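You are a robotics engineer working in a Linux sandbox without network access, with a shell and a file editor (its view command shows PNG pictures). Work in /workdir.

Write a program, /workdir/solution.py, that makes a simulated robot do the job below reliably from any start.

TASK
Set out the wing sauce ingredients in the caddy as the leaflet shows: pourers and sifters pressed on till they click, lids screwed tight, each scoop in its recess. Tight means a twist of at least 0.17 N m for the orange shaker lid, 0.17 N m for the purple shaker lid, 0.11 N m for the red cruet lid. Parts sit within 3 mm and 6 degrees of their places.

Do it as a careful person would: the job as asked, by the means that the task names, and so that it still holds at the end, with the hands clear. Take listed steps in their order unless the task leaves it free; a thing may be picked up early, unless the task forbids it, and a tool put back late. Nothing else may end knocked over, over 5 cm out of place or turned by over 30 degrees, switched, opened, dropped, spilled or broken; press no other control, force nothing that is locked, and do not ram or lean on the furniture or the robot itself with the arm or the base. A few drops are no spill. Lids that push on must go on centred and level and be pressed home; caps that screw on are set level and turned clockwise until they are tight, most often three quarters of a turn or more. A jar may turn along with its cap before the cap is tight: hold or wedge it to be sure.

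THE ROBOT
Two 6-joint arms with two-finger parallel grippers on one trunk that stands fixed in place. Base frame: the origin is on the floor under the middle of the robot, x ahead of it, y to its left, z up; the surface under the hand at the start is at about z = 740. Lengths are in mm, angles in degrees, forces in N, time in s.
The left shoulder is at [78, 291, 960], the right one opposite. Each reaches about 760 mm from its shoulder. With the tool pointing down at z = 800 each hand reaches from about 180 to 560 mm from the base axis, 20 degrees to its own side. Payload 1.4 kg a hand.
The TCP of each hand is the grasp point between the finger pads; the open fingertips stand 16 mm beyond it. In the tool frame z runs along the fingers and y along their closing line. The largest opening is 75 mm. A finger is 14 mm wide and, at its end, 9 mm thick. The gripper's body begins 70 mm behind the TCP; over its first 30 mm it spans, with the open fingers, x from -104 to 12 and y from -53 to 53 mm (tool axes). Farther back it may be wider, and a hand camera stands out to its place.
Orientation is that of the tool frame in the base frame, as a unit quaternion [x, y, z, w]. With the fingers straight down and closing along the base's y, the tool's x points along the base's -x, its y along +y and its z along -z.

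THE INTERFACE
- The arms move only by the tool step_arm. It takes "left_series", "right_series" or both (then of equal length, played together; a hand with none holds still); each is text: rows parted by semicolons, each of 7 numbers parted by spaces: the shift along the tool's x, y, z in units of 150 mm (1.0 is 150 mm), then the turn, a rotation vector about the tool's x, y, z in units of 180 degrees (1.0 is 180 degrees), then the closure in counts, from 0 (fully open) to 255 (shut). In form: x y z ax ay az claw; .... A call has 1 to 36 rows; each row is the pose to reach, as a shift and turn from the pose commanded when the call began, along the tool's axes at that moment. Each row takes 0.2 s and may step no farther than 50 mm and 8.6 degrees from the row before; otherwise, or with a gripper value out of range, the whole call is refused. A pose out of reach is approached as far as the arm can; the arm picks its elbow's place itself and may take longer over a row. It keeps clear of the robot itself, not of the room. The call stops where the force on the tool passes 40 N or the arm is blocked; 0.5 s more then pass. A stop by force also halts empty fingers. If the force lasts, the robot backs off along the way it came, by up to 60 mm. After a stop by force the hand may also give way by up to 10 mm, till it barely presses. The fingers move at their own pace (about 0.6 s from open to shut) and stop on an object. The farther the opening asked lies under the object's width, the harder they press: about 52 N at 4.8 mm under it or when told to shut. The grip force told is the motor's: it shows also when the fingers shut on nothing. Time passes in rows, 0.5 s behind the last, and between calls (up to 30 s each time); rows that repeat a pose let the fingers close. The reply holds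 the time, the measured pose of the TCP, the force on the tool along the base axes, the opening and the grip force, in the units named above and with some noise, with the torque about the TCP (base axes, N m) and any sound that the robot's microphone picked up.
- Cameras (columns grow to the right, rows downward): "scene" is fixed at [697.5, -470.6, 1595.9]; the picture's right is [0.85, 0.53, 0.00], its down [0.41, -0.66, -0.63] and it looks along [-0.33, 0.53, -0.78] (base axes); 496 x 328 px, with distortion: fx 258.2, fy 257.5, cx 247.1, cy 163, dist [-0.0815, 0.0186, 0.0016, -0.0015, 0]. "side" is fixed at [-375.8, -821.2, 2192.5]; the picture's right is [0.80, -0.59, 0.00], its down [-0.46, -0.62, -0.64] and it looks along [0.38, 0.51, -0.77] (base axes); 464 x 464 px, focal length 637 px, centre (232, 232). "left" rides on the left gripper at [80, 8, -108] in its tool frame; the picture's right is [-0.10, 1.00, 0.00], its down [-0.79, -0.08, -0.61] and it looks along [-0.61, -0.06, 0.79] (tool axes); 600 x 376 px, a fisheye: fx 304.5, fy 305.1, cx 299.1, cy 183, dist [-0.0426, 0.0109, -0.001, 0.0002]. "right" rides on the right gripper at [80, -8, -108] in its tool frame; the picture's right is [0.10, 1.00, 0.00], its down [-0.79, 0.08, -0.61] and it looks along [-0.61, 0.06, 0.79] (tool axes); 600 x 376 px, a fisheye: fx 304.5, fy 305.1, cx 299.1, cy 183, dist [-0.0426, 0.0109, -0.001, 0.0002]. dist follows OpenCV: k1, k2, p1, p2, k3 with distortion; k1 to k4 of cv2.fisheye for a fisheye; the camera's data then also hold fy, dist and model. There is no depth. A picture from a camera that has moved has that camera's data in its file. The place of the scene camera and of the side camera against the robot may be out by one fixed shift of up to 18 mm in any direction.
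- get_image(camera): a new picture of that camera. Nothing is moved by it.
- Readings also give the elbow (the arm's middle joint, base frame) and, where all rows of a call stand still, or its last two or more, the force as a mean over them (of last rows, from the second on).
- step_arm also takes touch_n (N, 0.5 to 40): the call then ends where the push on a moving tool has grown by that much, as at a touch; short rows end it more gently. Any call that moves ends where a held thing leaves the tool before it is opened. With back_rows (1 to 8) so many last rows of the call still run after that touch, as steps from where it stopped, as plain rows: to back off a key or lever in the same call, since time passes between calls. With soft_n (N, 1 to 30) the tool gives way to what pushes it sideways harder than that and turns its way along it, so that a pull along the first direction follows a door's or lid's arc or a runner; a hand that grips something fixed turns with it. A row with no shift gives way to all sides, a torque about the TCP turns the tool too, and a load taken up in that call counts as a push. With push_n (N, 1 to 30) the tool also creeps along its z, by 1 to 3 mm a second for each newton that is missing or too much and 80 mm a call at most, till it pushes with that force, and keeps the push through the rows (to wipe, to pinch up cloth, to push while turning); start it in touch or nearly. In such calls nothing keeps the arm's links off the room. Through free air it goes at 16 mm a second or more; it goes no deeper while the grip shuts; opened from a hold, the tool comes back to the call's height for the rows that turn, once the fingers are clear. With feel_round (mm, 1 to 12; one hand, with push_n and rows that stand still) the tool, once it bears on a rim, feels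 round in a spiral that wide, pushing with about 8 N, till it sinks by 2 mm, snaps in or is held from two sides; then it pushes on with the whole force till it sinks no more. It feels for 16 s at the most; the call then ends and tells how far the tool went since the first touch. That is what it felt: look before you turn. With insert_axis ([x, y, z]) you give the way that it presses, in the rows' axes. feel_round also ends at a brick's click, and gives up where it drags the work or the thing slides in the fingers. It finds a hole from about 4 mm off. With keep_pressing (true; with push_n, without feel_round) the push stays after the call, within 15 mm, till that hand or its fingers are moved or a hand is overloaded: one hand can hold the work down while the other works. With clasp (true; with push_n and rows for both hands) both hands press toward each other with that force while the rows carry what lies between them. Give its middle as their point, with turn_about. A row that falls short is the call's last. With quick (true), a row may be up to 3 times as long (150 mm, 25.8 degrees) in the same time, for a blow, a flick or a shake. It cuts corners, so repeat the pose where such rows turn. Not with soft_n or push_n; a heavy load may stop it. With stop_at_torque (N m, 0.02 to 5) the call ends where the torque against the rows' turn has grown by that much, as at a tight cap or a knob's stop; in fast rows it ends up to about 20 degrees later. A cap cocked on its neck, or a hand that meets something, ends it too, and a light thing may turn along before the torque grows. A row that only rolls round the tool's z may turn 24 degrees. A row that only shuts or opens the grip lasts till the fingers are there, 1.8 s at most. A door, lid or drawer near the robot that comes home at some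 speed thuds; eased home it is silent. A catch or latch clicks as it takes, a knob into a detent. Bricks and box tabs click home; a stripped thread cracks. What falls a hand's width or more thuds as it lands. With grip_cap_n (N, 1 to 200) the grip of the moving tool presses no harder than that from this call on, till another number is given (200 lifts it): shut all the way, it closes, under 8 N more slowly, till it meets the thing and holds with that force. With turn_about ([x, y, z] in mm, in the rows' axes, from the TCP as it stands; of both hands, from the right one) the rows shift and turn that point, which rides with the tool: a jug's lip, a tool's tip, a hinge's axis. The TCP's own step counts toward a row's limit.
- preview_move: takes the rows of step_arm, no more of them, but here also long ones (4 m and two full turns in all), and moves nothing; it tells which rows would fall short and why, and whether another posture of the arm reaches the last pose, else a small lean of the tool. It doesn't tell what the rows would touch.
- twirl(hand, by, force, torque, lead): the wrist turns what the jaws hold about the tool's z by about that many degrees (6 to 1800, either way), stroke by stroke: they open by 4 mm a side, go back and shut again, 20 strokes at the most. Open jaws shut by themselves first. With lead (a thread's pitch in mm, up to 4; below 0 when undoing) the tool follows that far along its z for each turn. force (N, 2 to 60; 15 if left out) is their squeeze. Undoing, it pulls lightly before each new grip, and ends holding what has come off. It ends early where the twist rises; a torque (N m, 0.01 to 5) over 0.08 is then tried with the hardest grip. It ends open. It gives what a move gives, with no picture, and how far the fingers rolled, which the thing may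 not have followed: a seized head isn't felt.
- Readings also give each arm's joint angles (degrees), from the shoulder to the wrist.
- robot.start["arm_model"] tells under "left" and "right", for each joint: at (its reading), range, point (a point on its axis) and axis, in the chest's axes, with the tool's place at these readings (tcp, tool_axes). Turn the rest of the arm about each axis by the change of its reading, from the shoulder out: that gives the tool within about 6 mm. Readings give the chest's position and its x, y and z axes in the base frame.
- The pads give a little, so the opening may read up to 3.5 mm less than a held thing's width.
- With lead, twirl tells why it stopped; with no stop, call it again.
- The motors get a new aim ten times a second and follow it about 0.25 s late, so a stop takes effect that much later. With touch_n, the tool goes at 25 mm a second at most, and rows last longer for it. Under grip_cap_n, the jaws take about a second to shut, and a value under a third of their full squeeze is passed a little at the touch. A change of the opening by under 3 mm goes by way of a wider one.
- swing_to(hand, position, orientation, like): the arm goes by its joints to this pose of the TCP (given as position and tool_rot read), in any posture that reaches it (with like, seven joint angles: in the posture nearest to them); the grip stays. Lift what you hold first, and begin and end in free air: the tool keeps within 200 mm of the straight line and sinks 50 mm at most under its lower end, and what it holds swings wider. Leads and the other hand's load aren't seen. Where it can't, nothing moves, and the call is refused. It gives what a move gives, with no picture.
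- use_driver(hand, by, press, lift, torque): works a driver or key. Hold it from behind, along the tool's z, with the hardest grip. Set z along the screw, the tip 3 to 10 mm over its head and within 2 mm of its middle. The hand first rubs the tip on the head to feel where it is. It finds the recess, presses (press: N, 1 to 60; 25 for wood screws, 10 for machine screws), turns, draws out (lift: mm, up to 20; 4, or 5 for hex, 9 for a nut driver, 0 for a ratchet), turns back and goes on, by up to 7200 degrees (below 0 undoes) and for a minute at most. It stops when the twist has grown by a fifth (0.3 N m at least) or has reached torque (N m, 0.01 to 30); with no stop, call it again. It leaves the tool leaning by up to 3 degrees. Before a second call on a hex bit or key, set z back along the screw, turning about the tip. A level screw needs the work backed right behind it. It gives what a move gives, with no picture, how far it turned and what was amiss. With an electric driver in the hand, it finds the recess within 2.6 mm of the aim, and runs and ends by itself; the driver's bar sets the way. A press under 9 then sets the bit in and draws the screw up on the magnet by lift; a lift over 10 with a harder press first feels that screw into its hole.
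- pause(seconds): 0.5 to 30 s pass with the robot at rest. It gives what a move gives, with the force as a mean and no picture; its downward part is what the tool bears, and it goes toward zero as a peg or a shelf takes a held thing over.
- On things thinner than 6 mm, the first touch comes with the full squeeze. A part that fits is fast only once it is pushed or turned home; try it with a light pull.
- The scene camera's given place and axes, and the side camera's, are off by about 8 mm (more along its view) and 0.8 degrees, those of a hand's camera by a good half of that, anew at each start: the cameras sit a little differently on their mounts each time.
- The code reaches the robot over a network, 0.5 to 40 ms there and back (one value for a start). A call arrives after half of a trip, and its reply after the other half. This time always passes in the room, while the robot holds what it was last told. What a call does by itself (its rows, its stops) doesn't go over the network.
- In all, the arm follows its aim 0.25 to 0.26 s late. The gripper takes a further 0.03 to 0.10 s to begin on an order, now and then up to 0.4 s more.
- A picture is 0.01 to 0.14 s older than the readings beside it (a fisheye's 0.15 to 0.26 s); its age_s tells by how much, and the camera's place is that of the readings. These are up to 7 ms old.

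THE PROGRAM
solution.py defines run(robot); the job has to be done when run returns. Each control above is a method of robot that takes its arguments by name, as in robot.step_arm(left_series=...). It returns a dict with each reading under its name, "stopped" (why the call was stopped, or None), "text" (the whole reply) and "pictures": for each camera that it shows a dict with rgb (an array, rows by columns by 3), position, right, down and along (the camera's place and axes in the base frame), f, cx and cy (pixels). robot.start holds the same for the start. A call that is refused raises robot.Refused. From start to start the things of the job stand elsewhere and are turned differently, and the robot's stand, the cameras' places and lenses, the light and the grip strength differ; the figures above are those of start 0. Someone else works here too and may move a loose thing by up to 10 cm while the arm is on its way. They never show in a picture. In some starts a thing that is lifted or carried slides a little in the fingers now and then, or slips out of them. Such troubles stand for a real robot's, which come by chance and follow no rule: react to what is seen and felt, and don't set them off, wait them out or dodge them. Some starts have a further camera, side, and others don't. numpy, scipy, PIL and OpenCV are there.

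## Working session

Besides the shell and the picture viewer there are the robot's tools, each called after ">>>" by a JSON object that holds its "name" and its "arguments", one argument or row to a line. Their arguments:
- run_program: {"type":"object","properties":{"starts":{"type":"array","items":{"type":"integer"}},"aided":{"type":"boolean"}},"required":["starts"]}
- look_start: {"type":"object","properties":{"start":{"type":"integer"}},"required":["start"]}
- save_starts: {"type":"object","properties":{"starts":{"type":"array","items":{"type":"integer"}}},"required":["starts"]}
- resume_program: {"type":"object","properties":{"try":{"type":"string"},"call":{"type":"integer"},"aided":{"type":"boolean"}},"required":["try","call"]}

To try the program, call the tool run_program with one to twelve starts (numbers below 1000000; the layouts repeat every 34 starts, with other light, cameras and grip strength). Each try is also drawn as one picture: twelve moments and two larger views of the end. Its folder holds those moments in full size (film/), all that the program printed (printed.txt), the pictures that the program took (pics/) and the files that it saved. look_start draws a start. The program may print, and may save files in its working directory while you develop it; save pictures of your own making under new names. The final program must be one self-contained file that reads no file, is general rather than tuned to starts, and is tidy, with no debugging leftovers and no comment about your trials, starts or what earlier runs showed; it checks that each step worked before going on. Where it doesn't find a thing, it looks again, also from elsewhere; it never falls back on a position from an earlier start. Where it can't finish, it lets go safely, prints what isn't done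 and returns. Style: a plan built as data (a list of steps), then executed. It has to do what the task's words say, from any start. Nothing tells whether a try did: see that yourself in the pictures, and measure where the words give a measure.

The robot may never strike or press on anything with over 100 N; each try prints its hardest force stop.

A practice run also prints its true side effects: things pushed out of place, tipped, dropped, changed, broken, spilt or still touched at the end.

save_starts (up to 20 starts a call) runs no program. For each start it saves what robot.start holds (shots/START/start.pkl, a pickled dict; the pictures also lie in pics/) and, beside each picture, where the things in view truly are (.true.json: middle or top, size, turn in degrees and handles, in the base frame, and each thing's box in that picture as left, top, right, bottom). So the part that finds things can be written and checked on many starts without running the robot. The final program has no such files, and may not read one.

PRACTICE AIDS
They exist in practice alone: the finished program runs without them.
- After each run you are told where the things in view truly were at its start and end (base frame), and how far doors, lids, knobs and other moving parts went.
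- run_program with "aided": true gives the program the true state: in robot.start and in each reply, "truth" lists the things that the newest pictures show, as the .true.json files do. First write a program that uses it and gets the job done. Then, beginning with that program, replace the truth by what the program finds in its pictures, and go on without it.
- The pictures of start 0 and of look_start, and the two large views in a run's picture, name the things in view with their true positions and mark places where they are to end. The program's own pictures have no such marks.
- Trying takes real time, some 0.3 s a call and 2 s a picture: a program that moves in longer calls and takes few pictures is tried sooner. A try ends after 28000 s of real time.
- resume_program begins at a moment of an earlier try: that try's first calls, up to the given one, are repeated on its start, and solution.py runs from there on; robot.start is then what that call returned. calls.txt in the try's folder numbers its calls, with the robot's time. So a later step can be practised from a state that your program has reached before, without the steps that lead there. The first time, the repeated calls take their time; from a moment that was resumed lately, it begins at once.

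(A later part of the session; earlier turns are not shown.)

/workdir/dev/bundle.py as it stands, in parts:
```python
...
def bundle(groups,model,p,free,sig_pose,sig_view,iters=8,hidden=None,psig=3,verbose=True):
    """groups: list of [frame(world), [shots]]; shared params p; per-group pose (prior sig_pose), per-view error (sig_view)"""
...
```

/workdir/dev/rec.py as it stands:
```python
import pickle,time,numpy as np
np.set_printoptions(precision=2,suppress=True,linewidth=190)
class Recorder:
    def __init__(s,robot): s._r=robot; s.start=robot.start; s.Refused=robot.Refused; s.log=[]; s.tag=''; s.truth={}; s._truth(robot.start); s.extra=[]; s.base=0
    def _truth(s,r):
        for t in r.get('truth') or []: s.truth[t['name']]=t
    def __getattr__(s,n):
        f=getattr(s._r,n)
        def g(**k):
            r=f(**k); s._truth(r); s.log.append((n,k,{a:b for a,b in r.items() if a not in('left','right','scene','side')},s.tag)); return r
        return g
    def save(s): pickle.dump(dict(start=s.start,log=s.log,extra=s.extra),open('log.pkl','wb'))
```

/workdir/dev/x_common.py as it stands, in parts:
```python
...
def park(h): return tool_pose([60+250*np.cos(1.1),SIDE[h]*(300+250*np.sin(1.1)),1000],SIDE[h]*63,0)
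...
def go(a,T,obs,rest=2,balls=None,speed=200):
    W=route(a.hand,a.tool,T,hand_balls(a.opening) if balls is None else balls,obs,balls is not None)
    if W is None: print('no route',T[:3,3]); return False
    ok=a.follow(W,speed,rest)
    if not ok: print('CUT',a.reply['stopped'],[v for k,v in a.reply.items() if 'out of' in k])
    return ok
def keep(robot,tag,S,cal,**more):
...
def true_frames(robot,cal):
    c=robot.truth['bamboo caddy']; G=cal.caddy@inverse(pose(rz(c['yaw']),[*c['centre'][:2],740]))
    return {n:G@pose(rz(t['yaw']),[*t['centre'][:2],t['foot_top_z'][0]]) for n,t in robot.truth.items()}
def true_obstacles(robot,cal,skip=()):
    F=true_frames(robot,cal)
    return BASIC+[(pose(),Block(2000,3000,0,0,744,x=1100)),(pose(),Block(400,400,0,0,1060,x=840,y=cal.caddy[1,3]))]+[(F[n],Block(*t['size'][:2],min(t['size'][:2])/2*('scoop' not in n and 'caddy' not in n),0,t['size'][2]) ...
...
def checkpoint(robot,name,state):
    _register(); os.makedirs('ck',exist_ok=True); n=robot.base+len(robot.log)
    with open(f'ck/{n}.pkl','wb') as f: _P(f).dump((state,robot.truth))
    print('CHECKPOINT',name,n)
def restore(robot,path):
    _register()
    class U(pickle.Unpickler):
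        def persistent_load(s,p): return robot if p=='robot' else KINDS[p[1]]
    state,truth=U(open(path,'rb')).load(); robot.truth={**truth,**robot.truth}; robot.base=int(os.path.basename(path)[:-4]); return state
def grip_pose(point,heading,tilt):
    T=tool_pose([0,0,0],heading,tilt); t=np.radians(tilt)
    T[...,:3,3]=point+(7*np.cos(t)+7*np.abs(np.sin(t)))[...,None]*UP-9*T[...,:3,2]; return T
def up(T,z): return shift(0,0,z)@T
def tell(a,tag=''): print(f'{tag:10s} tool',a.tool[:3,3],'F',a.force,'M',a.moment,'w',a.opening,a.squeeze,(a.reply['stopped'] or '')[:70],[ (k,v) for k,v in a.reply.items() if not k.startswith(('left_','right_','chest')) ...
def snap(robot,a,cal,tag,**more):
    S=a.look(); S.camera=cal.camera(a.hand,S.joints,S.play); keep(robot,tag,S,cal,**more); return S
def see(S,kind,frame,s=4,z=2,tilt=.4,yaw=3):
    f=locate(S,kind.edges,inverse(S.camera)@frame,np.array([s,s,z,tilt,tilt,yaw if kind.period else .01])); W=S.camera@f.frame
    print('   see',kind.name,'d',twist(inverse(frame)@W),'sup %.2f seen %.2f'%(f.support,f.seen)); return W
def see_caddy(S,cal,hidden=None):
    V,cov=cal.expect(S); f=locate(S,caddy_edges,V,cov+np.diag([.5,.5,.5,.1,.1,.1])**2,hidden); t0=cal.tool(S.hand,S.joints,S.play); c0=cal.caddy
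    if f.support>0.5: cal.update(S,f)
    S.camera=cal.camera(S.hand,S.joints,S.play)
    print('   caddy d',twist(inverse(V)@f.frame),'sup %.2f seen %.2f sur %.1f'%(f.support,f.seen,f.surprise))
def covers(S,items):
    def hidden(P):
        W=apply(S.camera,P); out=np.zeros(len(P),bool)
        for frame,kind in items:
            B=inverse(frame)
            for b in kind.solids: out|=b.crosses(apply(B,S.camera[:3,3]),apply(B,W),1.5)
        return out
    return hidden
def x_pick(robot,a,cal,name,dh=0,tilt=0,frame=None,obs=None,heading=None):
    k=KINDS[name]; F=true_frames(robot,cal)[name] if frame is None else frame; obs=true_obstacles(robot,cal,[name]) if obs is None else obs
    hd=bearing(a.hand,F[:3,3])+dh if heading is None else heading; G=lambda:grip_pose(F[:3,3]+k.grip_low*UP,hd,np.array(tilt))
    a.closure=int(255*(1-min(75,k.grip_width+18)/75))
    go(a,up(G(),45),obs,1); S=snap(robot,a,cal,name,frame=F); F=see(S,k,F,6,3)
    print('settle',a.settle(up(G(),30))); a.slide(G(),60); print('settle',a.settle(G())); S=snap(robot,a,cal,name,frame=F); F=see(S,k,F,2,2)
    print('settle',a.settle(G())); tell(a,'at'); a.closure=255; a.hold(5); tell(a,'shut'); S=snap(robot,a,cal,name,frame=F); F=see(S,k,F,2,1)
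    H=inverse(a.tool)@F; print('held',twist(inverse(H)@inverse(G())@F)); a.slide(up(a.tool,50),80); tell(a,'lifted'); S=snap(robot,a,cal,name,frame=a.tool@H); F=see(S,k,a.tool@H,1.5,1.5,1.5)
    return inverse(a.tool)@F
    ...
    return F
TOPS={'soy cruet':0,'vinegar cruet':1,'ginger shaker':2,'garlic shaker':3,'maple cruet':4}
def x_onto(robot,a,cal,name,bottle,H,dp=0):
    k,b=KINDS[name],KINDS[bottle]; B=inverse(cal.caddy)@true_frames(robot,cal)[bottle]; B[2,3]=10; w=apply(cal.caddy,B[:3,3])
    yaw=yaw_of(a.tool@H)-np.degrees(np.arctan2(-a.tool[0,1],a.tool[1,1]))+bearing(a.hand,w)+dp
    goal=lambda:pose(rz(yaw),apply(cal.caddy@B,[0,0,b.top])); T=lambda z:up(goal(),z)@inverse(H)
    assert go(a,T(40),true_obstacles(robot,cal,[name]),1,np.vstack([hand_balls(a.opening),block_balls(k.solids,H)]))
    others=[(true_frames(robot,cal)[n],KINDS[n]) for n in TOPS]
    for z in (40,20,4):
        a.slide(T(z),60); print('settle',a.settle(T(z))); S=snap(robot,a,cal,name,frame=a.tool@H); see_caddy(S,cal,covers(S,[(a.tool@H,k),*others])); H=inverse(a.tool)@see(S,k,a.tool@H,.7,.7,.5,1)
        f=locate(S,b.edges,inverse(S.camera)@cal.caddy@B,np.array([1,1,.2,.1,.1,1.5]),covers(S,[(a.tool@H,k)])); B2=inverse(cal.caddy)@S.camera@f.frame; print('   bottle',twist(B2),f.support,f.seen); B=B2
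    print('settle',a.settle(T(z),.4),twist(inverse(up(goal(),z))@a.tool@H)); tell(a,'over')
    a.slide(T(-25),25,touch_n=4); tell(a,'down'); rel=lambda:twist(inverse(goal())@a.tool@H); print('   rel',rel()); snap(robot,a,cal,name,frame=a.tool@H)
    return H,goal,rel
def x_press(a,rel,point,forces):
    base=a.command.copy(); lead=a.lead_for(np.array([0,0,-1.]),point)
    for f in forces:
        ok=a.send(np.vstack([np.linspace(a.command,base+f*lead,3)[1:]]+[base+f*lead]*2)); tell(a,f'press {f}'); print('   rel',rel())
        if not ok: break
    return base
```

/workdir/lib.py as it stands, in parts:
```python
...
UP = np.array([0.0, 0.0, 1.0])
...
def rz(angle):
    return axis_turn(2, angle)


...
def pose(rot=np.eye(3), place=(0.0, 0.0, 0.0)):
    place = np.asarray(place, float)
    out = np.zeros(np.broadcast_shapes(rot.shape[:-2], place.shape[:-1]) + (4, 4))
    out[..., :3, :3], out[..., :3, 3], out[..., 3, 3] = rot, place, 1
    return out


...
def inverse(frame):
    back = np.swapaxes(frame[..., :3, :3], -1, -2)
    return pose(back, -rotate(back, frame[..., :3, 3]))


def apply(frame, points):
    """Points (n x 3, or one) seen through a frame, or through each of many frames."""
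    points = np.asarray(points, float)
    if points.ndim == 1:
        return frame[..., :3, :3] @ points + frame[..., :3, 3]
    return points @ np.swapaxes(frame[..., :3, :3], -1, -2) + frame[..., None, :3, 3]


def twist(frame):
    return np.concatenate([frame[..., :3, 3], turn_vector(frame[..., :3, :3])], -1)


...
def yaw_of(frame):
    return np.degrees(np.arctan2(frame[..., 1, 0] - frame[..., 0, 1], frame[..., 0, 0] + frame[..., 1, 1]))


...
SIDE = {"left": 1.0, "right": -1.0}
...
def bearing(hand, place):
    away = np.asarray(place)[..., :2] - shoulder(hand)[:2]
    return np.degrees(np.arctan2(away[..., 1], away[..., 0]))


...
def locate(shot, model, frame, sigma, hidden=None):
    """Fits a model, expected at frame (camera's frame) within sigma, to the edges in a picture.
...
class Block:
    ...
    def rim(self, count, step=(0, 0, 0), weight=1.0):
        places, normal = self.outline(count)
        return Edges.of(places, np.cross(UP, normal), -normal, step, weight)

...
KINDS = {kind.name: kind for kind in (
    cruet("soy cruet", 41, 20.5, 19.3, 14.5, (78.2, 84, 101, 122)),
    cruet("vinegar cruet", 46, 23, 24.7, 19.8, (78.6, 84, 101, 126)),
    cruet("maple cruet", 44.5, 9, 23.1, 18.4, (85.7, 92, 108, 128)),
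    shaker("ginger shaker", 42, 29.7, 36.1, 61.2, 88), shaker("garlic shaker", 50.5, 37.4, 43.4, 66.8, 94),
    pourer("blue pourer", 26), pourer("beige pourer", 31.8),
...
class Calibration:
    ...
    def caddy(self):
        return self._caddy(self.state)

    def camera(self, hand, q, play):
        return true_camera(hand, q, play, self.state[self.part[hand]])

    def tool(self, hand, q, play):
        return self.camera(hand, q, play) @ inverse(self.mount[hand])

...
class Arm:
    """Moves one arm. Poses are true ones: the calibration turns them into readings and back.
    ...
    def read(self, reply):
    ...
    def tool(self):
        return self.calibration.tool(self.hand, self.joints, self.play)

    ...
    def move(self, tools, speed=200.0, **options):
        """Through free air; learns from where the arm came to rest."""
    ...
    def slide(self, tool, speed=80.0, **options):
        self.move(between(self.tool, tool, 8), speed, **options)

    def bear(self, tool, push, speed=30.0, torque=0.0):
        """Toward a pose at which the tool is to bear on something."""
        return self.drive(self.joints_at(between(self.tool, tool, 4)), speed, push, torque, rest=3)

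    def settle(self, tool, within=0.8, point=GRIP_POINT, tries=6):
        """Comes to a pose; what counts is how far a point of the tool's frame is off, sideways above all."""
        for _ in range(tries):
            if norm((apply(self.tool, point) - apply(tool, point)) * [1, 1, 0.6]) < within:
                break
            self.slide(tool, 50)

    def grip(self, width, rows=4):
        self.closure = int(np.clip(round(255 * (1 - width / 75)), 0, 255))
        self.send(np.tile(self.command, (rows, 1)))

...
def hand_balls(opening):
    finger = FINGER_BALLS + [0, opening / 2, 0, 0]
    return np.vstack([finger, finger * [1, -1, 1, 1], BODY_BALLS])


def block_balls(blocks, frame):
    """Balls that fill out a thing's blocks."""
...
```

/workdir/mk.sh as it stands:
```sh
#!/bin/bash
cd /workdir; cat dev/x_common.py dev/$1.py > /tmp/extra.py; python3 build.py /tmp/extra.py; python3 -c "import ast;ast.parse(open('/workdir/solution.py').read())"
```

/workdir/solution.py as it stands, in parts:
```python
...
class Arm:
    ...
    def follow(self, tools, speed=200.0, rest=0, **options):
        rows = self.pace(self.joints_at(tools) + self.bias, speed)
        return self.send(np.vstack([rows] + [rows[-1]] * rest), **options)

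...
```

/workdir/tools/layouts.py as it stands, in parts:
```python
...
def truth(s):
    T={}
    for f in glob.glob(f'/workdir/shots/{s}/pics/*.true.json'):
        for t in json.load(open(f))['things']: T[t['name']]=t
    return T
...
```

View /workdir/view/a.png

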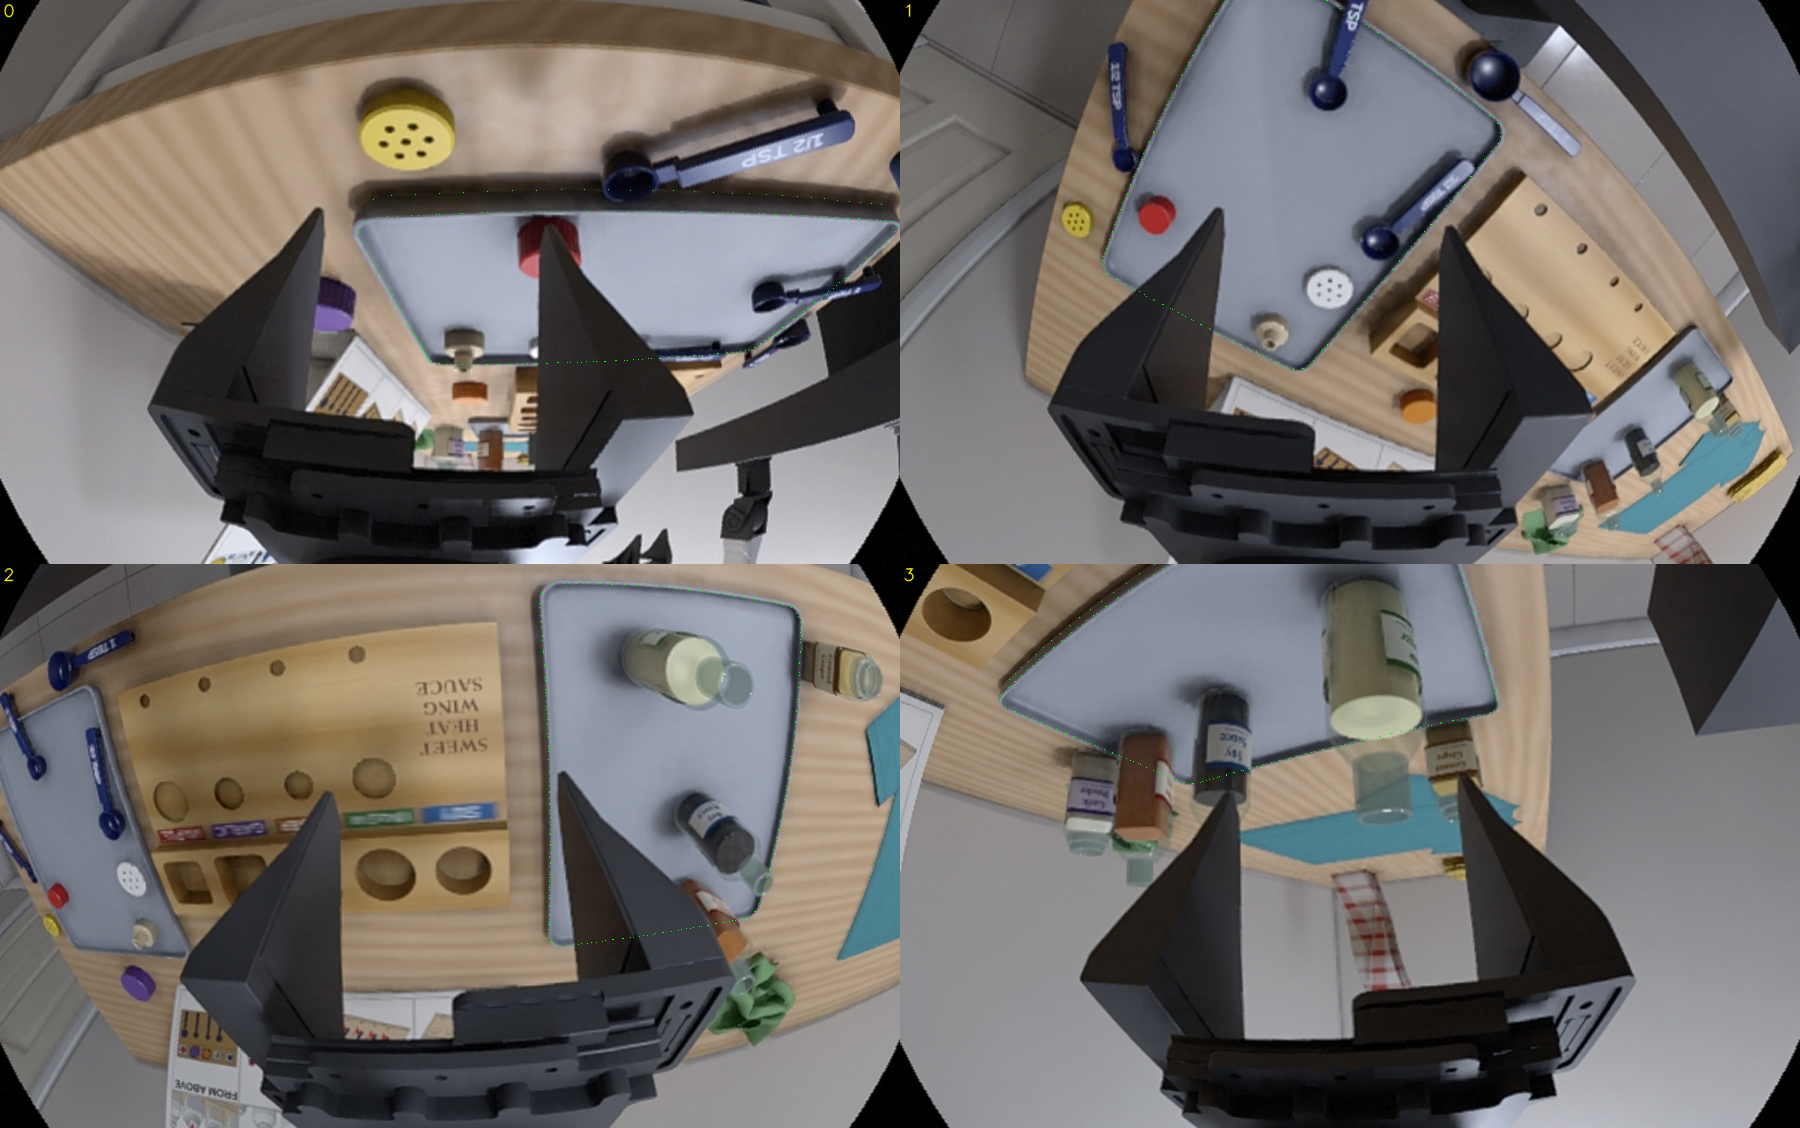

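```bash
cd /workdir
python3 - <<'E'
import re
s=open('/workdir/dev/x_common.py').read()
s=s[:s.index("def x_pick")]
s=s.replace("""    ok=a.follow(W,speed,rest)
    if not ok: print('CUT',a.reply['stopped'],[v for k,v in a.reply.items() if 'out of' in k])
    return ok""","    a.move(W,speed); return True").replace("a.opening,a.squeeze,","a.opening,")
s+='''
TOPS={'soy cruet':0,'vinegar cruet':1,'ginger shaker':2,'garlic shaker':3,'maple cruet':4}
def renew(robot,cal,old):
    arms={h:Arm(robot,h,cal) for h in SIDE}
    for h,a in arms.items(): a.play,a.closure=old[h].play,old[h].closure; a.weight=getattr(old[h],'weight',0); a.command=old[h].command
    return arms
def x_pick(robot,a,cal,name,dh=0,tilt=0,frame=None,extra=14):
    k=KINDS[name]; F=true_frames(robot,cal)[name] if frame is None else frame; obs=true_obstacles(robot,cal,[name])
    hd=bearing(a.hand,F[:3,3])+dh; G=lambda:grip_pose(F[:3,3]+k.grip_low*UP,hd,np.array(tilt))
    a.closure=int(255*(1-min(75,k.grip_width+extra)/75))
    assert go(a,up(G(),40),obs,1); S=snap(robot,a,cal,name,frame=F); F=see(S,k,F,6,3)
    a.settle(up(G(),30),1.5); a.slide(up(G(),5),60); S=snap(robot,a,cal,name,frame=F); F=see(S,k,F,2,2)
    a.settle(G()); tell(a,'at'); a.grip(0); tell(a,'shut'); S=snap(robot,a,cal,name,frame=F); F=see(S,k,F,2,1)
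    H=inverse(a.tool)@F; print('held',twist(inverse(H)@inverse(G())@F)); a.slide(up(a.tool,50),80); tell(a,'lifted'); S=snap(robot,a,cal,name,frame=a.tool@H); F=see(S,k,a.tool@H,1.5,1.5,.5)
    return inverse(a.tool)@F
def x_onto(robot,a,cal,name,bottle,H,dp=0):
    k,b=KINDS[name],KINDS[bottle]; B=inverse(cal.caddy)@true_frames(robot,cal)[bottle]; B[2,3]=10; w=apply(cal.caddy,B[:3,3])
    yaw=yaw_of(a.tool@H)-np.degrees(np.arctan2(-a.tool[0,1],a.tool[1,1]))+bearing(a.hand,w)+dp
    goal=lambda:pose(rz(yaw),apply(cal.caddy@B,[0,0,b.top])); T=lambda z:up(goal(),z)@inverse(H)
    assert go(a,T(40),true_obstacles(robot,cal,[name]),1,np.vstack([hand_balls(a.opening),block_balls(k.solids,H)]))
    others=[(true_frames(robot,cal)[n],KINDS[n]) for n in TOPS]
    for z in (40,20,5):
        a.slide(T(z),60); S=snap(robot,a,cal,name,frame=a.tool@H); see_caddy(S,cal,covers(S,[(a.tool@H,k),*others])); H=inverse(a.tool)@see(S,k,a.tool@H,.7,.7,.2,1)
        f=locate(S,b.edges,inverse(S.camera)@cal.caddy@B,np.array([1,1,.2,.1,.1,1.5]),covers(S,[(a.tool@H,k)])); B2=inverse(cal.caddy)@S.camera@f.frame; print('   bottle',twist(B2),f.support,f.seen); B=B2
    a.settle(T(4),.6); print('over',twist(inverse(goal())@a.tool@H))
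    return H,goal()
'''
open('/workdir/dev/x_common.py','w').write(s)
E
cat > dev/x8.py <<'E'
def run(robot):
    robot=Recorder(robot); cal,arms,W=restore(robot,'/workdir/runs/017_start0/ck/318.pkl'); arms=renew(robot,cal,arms); a=arms['right']
    robot.truth['red cruet lid']=dict(centre=[473,-241,752],size=[30,30,18],yaw=0,foot_top_z=[744,762])
    try:
        go(arms['left'],park('left'),true_obstacles(robot,cal))
        n='red cruet lid'; H=x_pick(robot,a,cal,n,60,20); H,G=x_onto(robot,a,cal,n,'maple cruet',H,50); checkpoint(robot,n+' over',(cal,arms,H,G))
        rel=lambda:twist(inverse(G)@a.tool@H)
        for z,p in ((0,0),(-3,1),(-6,2),(-9,3),(-12,3)):
            a.bear(up(G,z)@inverse(H),p); tell(a,f'z {z}'); print('   rel',rel())
        snap(robot,a,cal,n,frame=a.tool@H); z=rel()[2]; checkpoint(robot,n+' on',(cal,arms,H,G))
        for stroke in range(5):
            for ang in range(10,101,10):
                ok=a.bear(up(G,z)@pose(rz(-ang))@inverse(H),3,60); z=rel()[2]; print(stroke,ang,rel(),a.force,a.moment,a.heard,a.stop or '')
                if a.heard or not ok: return
            a.grip(38); a.bear(up(G,z)@pose(rz(-100))@inverse(H),0); a.move(up(G,z)@pose(rz(np.linspace(-100,0,11)))@inverse(H),100); a.settle(up(G,z)@inverse(H)); a.grip(0); S=snap(robot,a,cal,n,frame=a.tool@H); see(S,KINDS[n],a.tool@H,1,2,2); checkpoint(robot,n+' regrip',(cal,arms,H,G))
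    finally: robot.save()
E
./mk.sh x8
```

```text
(no output)
```

>>> {"name": "resume_program", "arguments": {
  "try": "017_start0",
  "call": 318,
  "aided": true
}}

```text
start 0: the program crashed; ended at 447 s after 70 calls; force stops 0; side effects: cd maple is still touched; picture: runs/022_start0/film.png
truly, at the start (base frame, mm): bamboo caddy middle [380.0, 159.0, 757.0], turned -91.0 degrees; soy cruet middle [434.0, 489.0, 805.0], turned -63.0 degrees; vinegar cruet middle [303.0, 439.0, 807.0], turned 92.0 degrees; ginger shaker middle [295.0, 616.0, 784.0], turned 0.0 degrees; garlic shaker middle [614.0, 501.0, 787.0], turned -62.0 degrees; maple cruet middle [528.0, 499.0, 808.0], turned 59.0 degrees; half tablespoon scoop middle [345.0, -57.0, 752.0], turned -99.0 degrees; half teaspoon scoop middle [402.0, -312.0, 748.0], turned -61.0 degrees; teaspoon scoop middle [264.0, -183.0, 752.0], turned -73.0 degrees; tablespoon scoop middle [220.0, -35.0, 750.0], turned -180.0 degrees; blue pourer middle [277.0, -313.0, 754.0], turned 118.0 degrees; beige pourer middle [528.0, -92.0, 758.0], turned 131.0 degrees; yellow sifter middle [528.0, -316.0, 745.0], turned -118.0 degrees; orange shaker lid middle [540.0, 106.0, 750.0], turned 82.0 degrees; white sifter middle [455.0, -72.0, 749.0], turned -90.0 degrees; purple shaker lid middle [620.0, -169.0, 750.0], turned -39.0 degrees
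truly, at the end (base frame, mm): bamboo caddy middle [380.0, 159.0, 757.0], turned -91.0 degrees; soy cruet middle [456.0, 283.0, 811.0], turned -96.0 degrees; vinegar cruet middle [456.0, 221.0, 813.0], turned 43.0 degrees; ginger shaker middle [454.0, 161.0, 794.0], turned -92.0 degrees; garlic shaker middle [452.0, 95.0, 797.0], turned -93.0 degrees; maple cruet middle [388.0, 29.0, 788.0], turned 174.0 degrees; half tablespoon scoop middle [345.0, -57.0, 752.0], turned -99.0 degrees; half teaspoon scoop middle [402.0, -312.0, 748.0], turned -61.0 degrees; teaspoon scoop middle [264.0, -183.0, 752.0], turned -73.0 degrees; tablespoon scoop middle [220.0, -35.0, 750.0], turned -180.0 degrees; blue pourer middle [277.0, -313.0, 754.0], turned 118.0 degrees; beige pourer middle [528.0, -92.0, 758.0], turned 131.0 degrees; yellow sifter middle [528.0, -316.0, 745.0], turned -118.0 degrees; orange shaker lid middle [540.0, 106.0, 750.0], turned 82.0 degrees; white sifter middle [455.0, -72.0, 749.0], turned -90.0 degrees; purple shaker lid middle [620.0, -169.0, 750.0], turned -39.0 degrees
0.   0.  ]  
0 70 [ -7.28   3.41 -60.06  -0.61   1.51 -69.24] [-1.76 -0.65  3.7 ] [ 0.05 -0.01  0.  ]  
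0 80 [ -5.96   4.91 -60.12  -0.19   1.63 -79.33] [-1.83 -0.55  3.68] [-0.04 -0.05  0.04]  
0 90 [ -4.54   6.53 -59.72  -0.08   1.59 -89.23] [-1.24 -0.35  2.69] [ 0.   -0.03  0.01]  
0 100 [ -3.18   7.05 -59.61   0.17   1.83 -99.38] [-1.56  0.41  2.79] [ 0.03 -0.01  0.02]  
   see red cruet lid d [-2.13  0.08 -1.43 -0.85 -2.65 -0.01] sup 0.21 seen 0.82
CHECKPOINT red cruet lid regrip 374
1 10 [ -6.87  -3.07 -67.49  -0.87   1.48  -9.99] [1.17 0.46 0.98] [-0.06 -0.02 -0.02]  
1 20 [ -6.31  -3.16 -68.28  -1.01   0.9  -19.97] [-0.13 -0.47  2.59] [-0.04 -0.01  0.  ]  
1 30 [ -5.53  -2.5  -68.34  -0.86   0.8  -29.89] [ 0.53 -0.4   3.38] [-0.05  0.04  0.02]  
1 40 [ -4.9   -2.59 -68.64  -0.91   0.74 -39.61] [-0.18 -0.59  1.86] [0.   0.   0.01]  
1 50 [ -4.25  -2.67 -68.81  -0.91   0.42 -49.98] [ 0.49 -0.42  2.57] [-0.05  0.01  0.05]  
1 60 [ -3.41  -2.99 -69.3   -0.8    0.37 -59.66] [0.69 0.15 3.51] [-0.03  0.03 -0.02]  
1 70 [ -2.47  -3.33 -69.54  -1.15  -0.12 -70.01] [-0.6  -1.22  2.62] [ 0.    0.   -0.01]  
1 80 [ -2.13  -3.47 -69.93  -0.87  -0.08 -80.  ] [-0.05 -1.13  2.92] [-0.03  0.01  0.03]  
1 90 [ -2.03  -3.18 -70.11  -1.37  -0.43 -89.85] [-0.5  -1.38  2.59] [ 0.   -0.01  0.01]  
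1 100 [ -2.25  -2.73 -70.3   -0.96  -0.16 -99.73] [-0.63 -0.93  3.19] [0.03 0.01 0.04]  
Traceback (most recent call last):
  File "solution.py", line 1212, in run
    a.grip(38); a.bear(up(G,z)@pose(rz(-100))@inverse(H),0); a.move(up(G,z)@pose(rz(np.linspace(-100,0,11)))@inverse(H),100); a.settle(up(G,z)@inverse(H)); a.grip(0); S=snap(robot,a,cal,n,frame=a.tool@H); see(S,KINDS[n],a.tool@H,1,2,2); checkpoint(robot,n+' regrip',(cal,arms,H,G))
                                                                                                                              ~~~~~~~~^^^^^^^^^^^^^^^^^^^^
  File "solution.py", line 959, in settle
    self.slide(tool, 50)
    ~~~~~~~~~~^^^^^^^^^^
  File "solution.py", line 948, in slide
    self.move(between(self.tool, tool, 8), speed, **options)
    ~~~~~~~~~^^^^^^^^^^^^^^^^^^^^^^^^^^^^^^^^^^^^^^^^^^^^^^^
  File "solution.py", line 944, in move
    raise Setback("the hand met something")
solmod.Setback: the hand met something
```

```bash
cd /workdir && cat runs/022_start0/printed.txt | cut -c1-200 | head -70
```

```text
   see red cruet lid d [ 1.28 -1.38  2.07  0.05 -0.09  0.  ] sup 0.90 seen 1.00
   see red cruet lid d [ 0.07 -0.72  0.28  0.13 -0.06  0.  ] sup 0.94 seen 1.00
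at         tool [ 462.99 -243.04  767.97] F [-1.1  -0.08  0.  ] M [ 0.05 -0.02 -0.03] w 43.6  []
shut       tool [ 464.62 -242.5   767.75] F [ 0.08 -0.09  0.65] M [ 0.   -0.01  0.01] w 28.5  []
   see red cruet lid d [ 1.68  0.5   0.13  0.08 -0.01  0.  ] sup 0.92 seen 0.63
held [ 0.1   0.6   0.14  0.17 -0.07 -0.07]
lifted     tool [ 464.22 -242.54  816.59] F [-0.12 -0.09 -0.29] M [-0.02  0.02  0.02] w 28.5  []
   see red cruet lid d [ 0.18  0.66 -0.39  0.1  -0.07  0.  ] sup 0.95 seen 0.63
   caddy d [-0.02  0.6   0.09  0.07  0.04 -0.03] sup 0.75 seen 0.42 sur 0.6
   see red cruet lid d [ 0.04  0.03 -0.03  0.01 -0.01 -0.  ] sup 0.90 seen 0.65
   bottle [130.48  13.87   9.98  -0.06  -0.06 -90.43] 0.27861140866054634 0.8869701726844583
   caddy d [-0.17 -0.26 -0.16  0.05  0.03  0.02] sup 0.68 seen 0.35 sur 0.6
   see red cruet lid d [ 0.01 -0.01  0.    0.01 -0.02 -0.  ] sup 0.98 seen 0.65
   bottle [132.43  16.26   9.91  -0.13  -0.07 -90.38] 0.23809913236368657 0.8712715855572998
   caddy d [-0.35 -0.25  0.12  0.06  0.07  0.02] sup 0.67 seen 0.33 sur 0.7
   see red cruet lid d [-0.01 -0.04  0.05  0.01 -0.01 -0.  ] sup 0.98 seen 0.65
   bottle [130.46  17.09   9.97  -0.12  -0.11 -89.6 ] 0.22389390344491783 0.6954474097331237
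over [ 0.36 -0.09  4.74 -0.03 -0.07 -0.02]
CHECKPOINT red cruet lid over 349
z 0        tool [385.26  28.45 899.86] F [0.63 0.66 0.13] M [-0.03 -0.01 -0.01] w 28.5  []
   rel [ 0.65  0.08 -0.04  0.02 -0.2  -0.04]
z -3       tool [383.84  26.96 891.44] F [-0.16 -0.25  0.09] M [ 0.   -0.04  0.05] w 28.5  []
   rel [-1.77 -0.73 -8.5  -0.34  1.03  0.05]
z -6       tool [382.34  25.29 886.47] F [0.65 0.64 0.13] M [-0.01  0.    0.03] w 28.5  []
   rel [ -3.94  -1.55 -13.48  -0.43   1.21  -0.  ]
z -9       tool [380.77  24.19 882.81] F [0.75 0.18 0.38] M [0.   0.04 0.01] w 28.5  []
   rel [ -5.99  -1.81 -17.15  -0.45   1.58  -0.03]
z -12      tool [382.98  24.65 881.4 ] F [-0.08 -0.23  0.31] M [0.03 0.01 0.02] w 28.5  []
   rel [ -3.62  -2.56 -18.57  -0.81   1.07  -0.08]
CHECKPOINT red cruet lid on 356
0 10 [ -7.09  -3.94 -29.87  -1.32   1.91  -9.82] [ 1.29  0.77 -0.14] [ 0.02  0.02 -0.01]  
0 20 [ -8.93  -3.28 -40.2   -1.58   2.07 -20.14] [ 0.27  0.17 -0.11] [ 0.01  0.04 -0.01]  
0 30 [ -9.6   -3.77 -52.09  -1.49   2.08 -29.95] [ 0.53  0.15 -0.27] [0.03 0.03 0.01]  
0 40 [-10.68  -2.84 -58.87  -1.71   1.81 -39.66] [0.13 0.09 1.08] [0.03 0.01 0.03]  
0 50 [ -9.47  -0.41 -59.54  -1.11   1.72 -49.53] [-0.89  0.11  4.01] [-0.02 -0.01  0.03]  
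0 60 [ -8.37   1.38 -59.82  -0.67   1.67 -59.55] [-1.83 -0.84  3.5 ] [0.01 0.   0.  ]  
0 70 [ -7.28   3.41 -60.06  -0.61   1.51 -69.24] [-1.76 -0.65  3.7 ] [ 0.05 -0.01  0.  ]  
0 80 [ -5.96   4.91 -60.12  -0.19   1.63 -79.33] [-1.83 -0.55  3.68] [-0.04 -0.05  0.04]  
0 90 [ -4.54   6.53 -59.72  -0.08   1.59 -89.23] [-1.24 -0.35  2.69] [ 0.   -0.03  0.01]  
0 100 [ -3.18   7.05 -59.61   0.17   1.83 -99.38] [-1.56  0.41  2.79] [ 0.03 -0.01  0.02]  
   see red cruet lid d [-2.13  0.08 -1.43 -0.85 -2.65 -0.01] sup 0.21 seen 0.82
CHECKPOINT red cruet lid regrip 374
1 10 [ -6.87  -3.07 -67.49  -0.87   1.48  -9.99] [1.17 0.46 0.98] [-0.06 -0.02 -0.02]  
1 20 [ -6.31  -3.16 -68.28  -1.01   0.9  -19.97] [-0.13 -0.47  2.59] [-0.04 -0.01  0.  ]  
1 30 [ -5.53  -2.5  -68.34  -0.86   0.8  -29.89] [ 0.53 -0.4   3.38] [-0.05  0.04  0.02]  
1 40 [ -4.9   -2.59 -68.64  -0.91   0.74 -39.61] [-0.18 -0.59  1.86] [0.   0.   0.01]  
1 50 [ -4.25  -2.67 -68.81  -0.91   0.42 -49.98] [ 0.49 -0.42  2.57] [-0.05  0.01  0.05]  
1 60 [ -3.41  -2.99 -69.3   -0.8    0.37 -59.66] [0.69 0.15 3.51] [-0.03  0.03 -0.02]  
1 70 [ -2.47  -3.33 -69.54  -1.15  -0.12 -70.01] [-0.6  -1.22  2.62] [ 0.    0.   -0.01]  
1 80 [ -2.13  -3.47 -69.93  -0.87  -0.08 -80.  ] [-0.05 -1.13  2.92] [-0.03  0.01  0.03]  
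1 90 [ -2.03  -3.18 -70.11  -1.37  -0.43 -89.85] [-0.5  -1.38  2.59] [ 0.   -0.01  0.01]  
1 100 [ -2.25  -2.73 -70.3   -0.96  -0.16 -99.73] [-0.63 -0.93  3.19] [0.03 0.01 0.04]  
Traceback (most recent call last):
  File "solution.py", line 1212, in run
    a.grip(38); a.bear(up(G,z)@pose(rz(-100))@inverse(H),0); a.move(up(G,z)@pose(rz(np.linspace(-100,0,11)))@inverse(H),100); a.settle(up(G,z)@inverse(H)); a.grip(0); S=snap(robot,a,cal,n,frame=a.tool
                                                                                                                              ~~~~~~~~^^^^^^^^^^^^^^^^^^^^
  File "solution.py", line 959, in settle
    self.slide(tool, 50)
    ~~~~~~~~~~^^^^^^^^^^
  File "solution.py", line 948, in slide
    self.move(between(self.tool, tool, 8), speed, **options)
    ~~~~~~~~~^^^^^^^^^^^^^^^^^^^^^^^^^^^^^^^^^^^^^^^^^^^^^^^
  File "solution.py", line 944, in move
    raise Setback("the hand met something")
solmod.Setback: the hand met something
```

```bash
cd /workdir && ls && wc -l src/*.py dev/*.py tools/*.py
```

```text
build.py
dev
kin.py
lib.py
mk.sh
pics
runs
shots
solution.py
src
start0
tools
view
   185 src/00_geometry.py
   257 src/01_vision.py
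   138 src/02_shapes.py
    75 src/02t_things.py
   148 src/03_calibration.py
   168 src/04_arm.py
   108 src/05_planning.py
   113 dev/base.py
    26 dev/bundle.py
    68 dev/caddyfit.py
    32 dev/d.py
    33 dev/errfit.py
    36 dev/errfit2.py
    48 dev/fingers.py
    12 dev/rec.py
    50 dev/sfm.py
    25 dev/sfm2.py
    56 dev/shapefit.py
    19 dev/t1.py
    23 dev/t2.py
    23 dev/x1.py
    27 dev/x2.py
    19 dev/x3.py
    26 dev/x4.py
     7 dev/x5.py
     6 dev/x6.py
     6 dev/x7.py
    16 dev/x8.py
    10 dev/x9.py
   106 dev/x_common.py
    11 tools/chart.py
    17 tools/layouts.py
    11 tools/mont.py
    21 tools/plot.py
     6 tools/up.py
  1932 total
```

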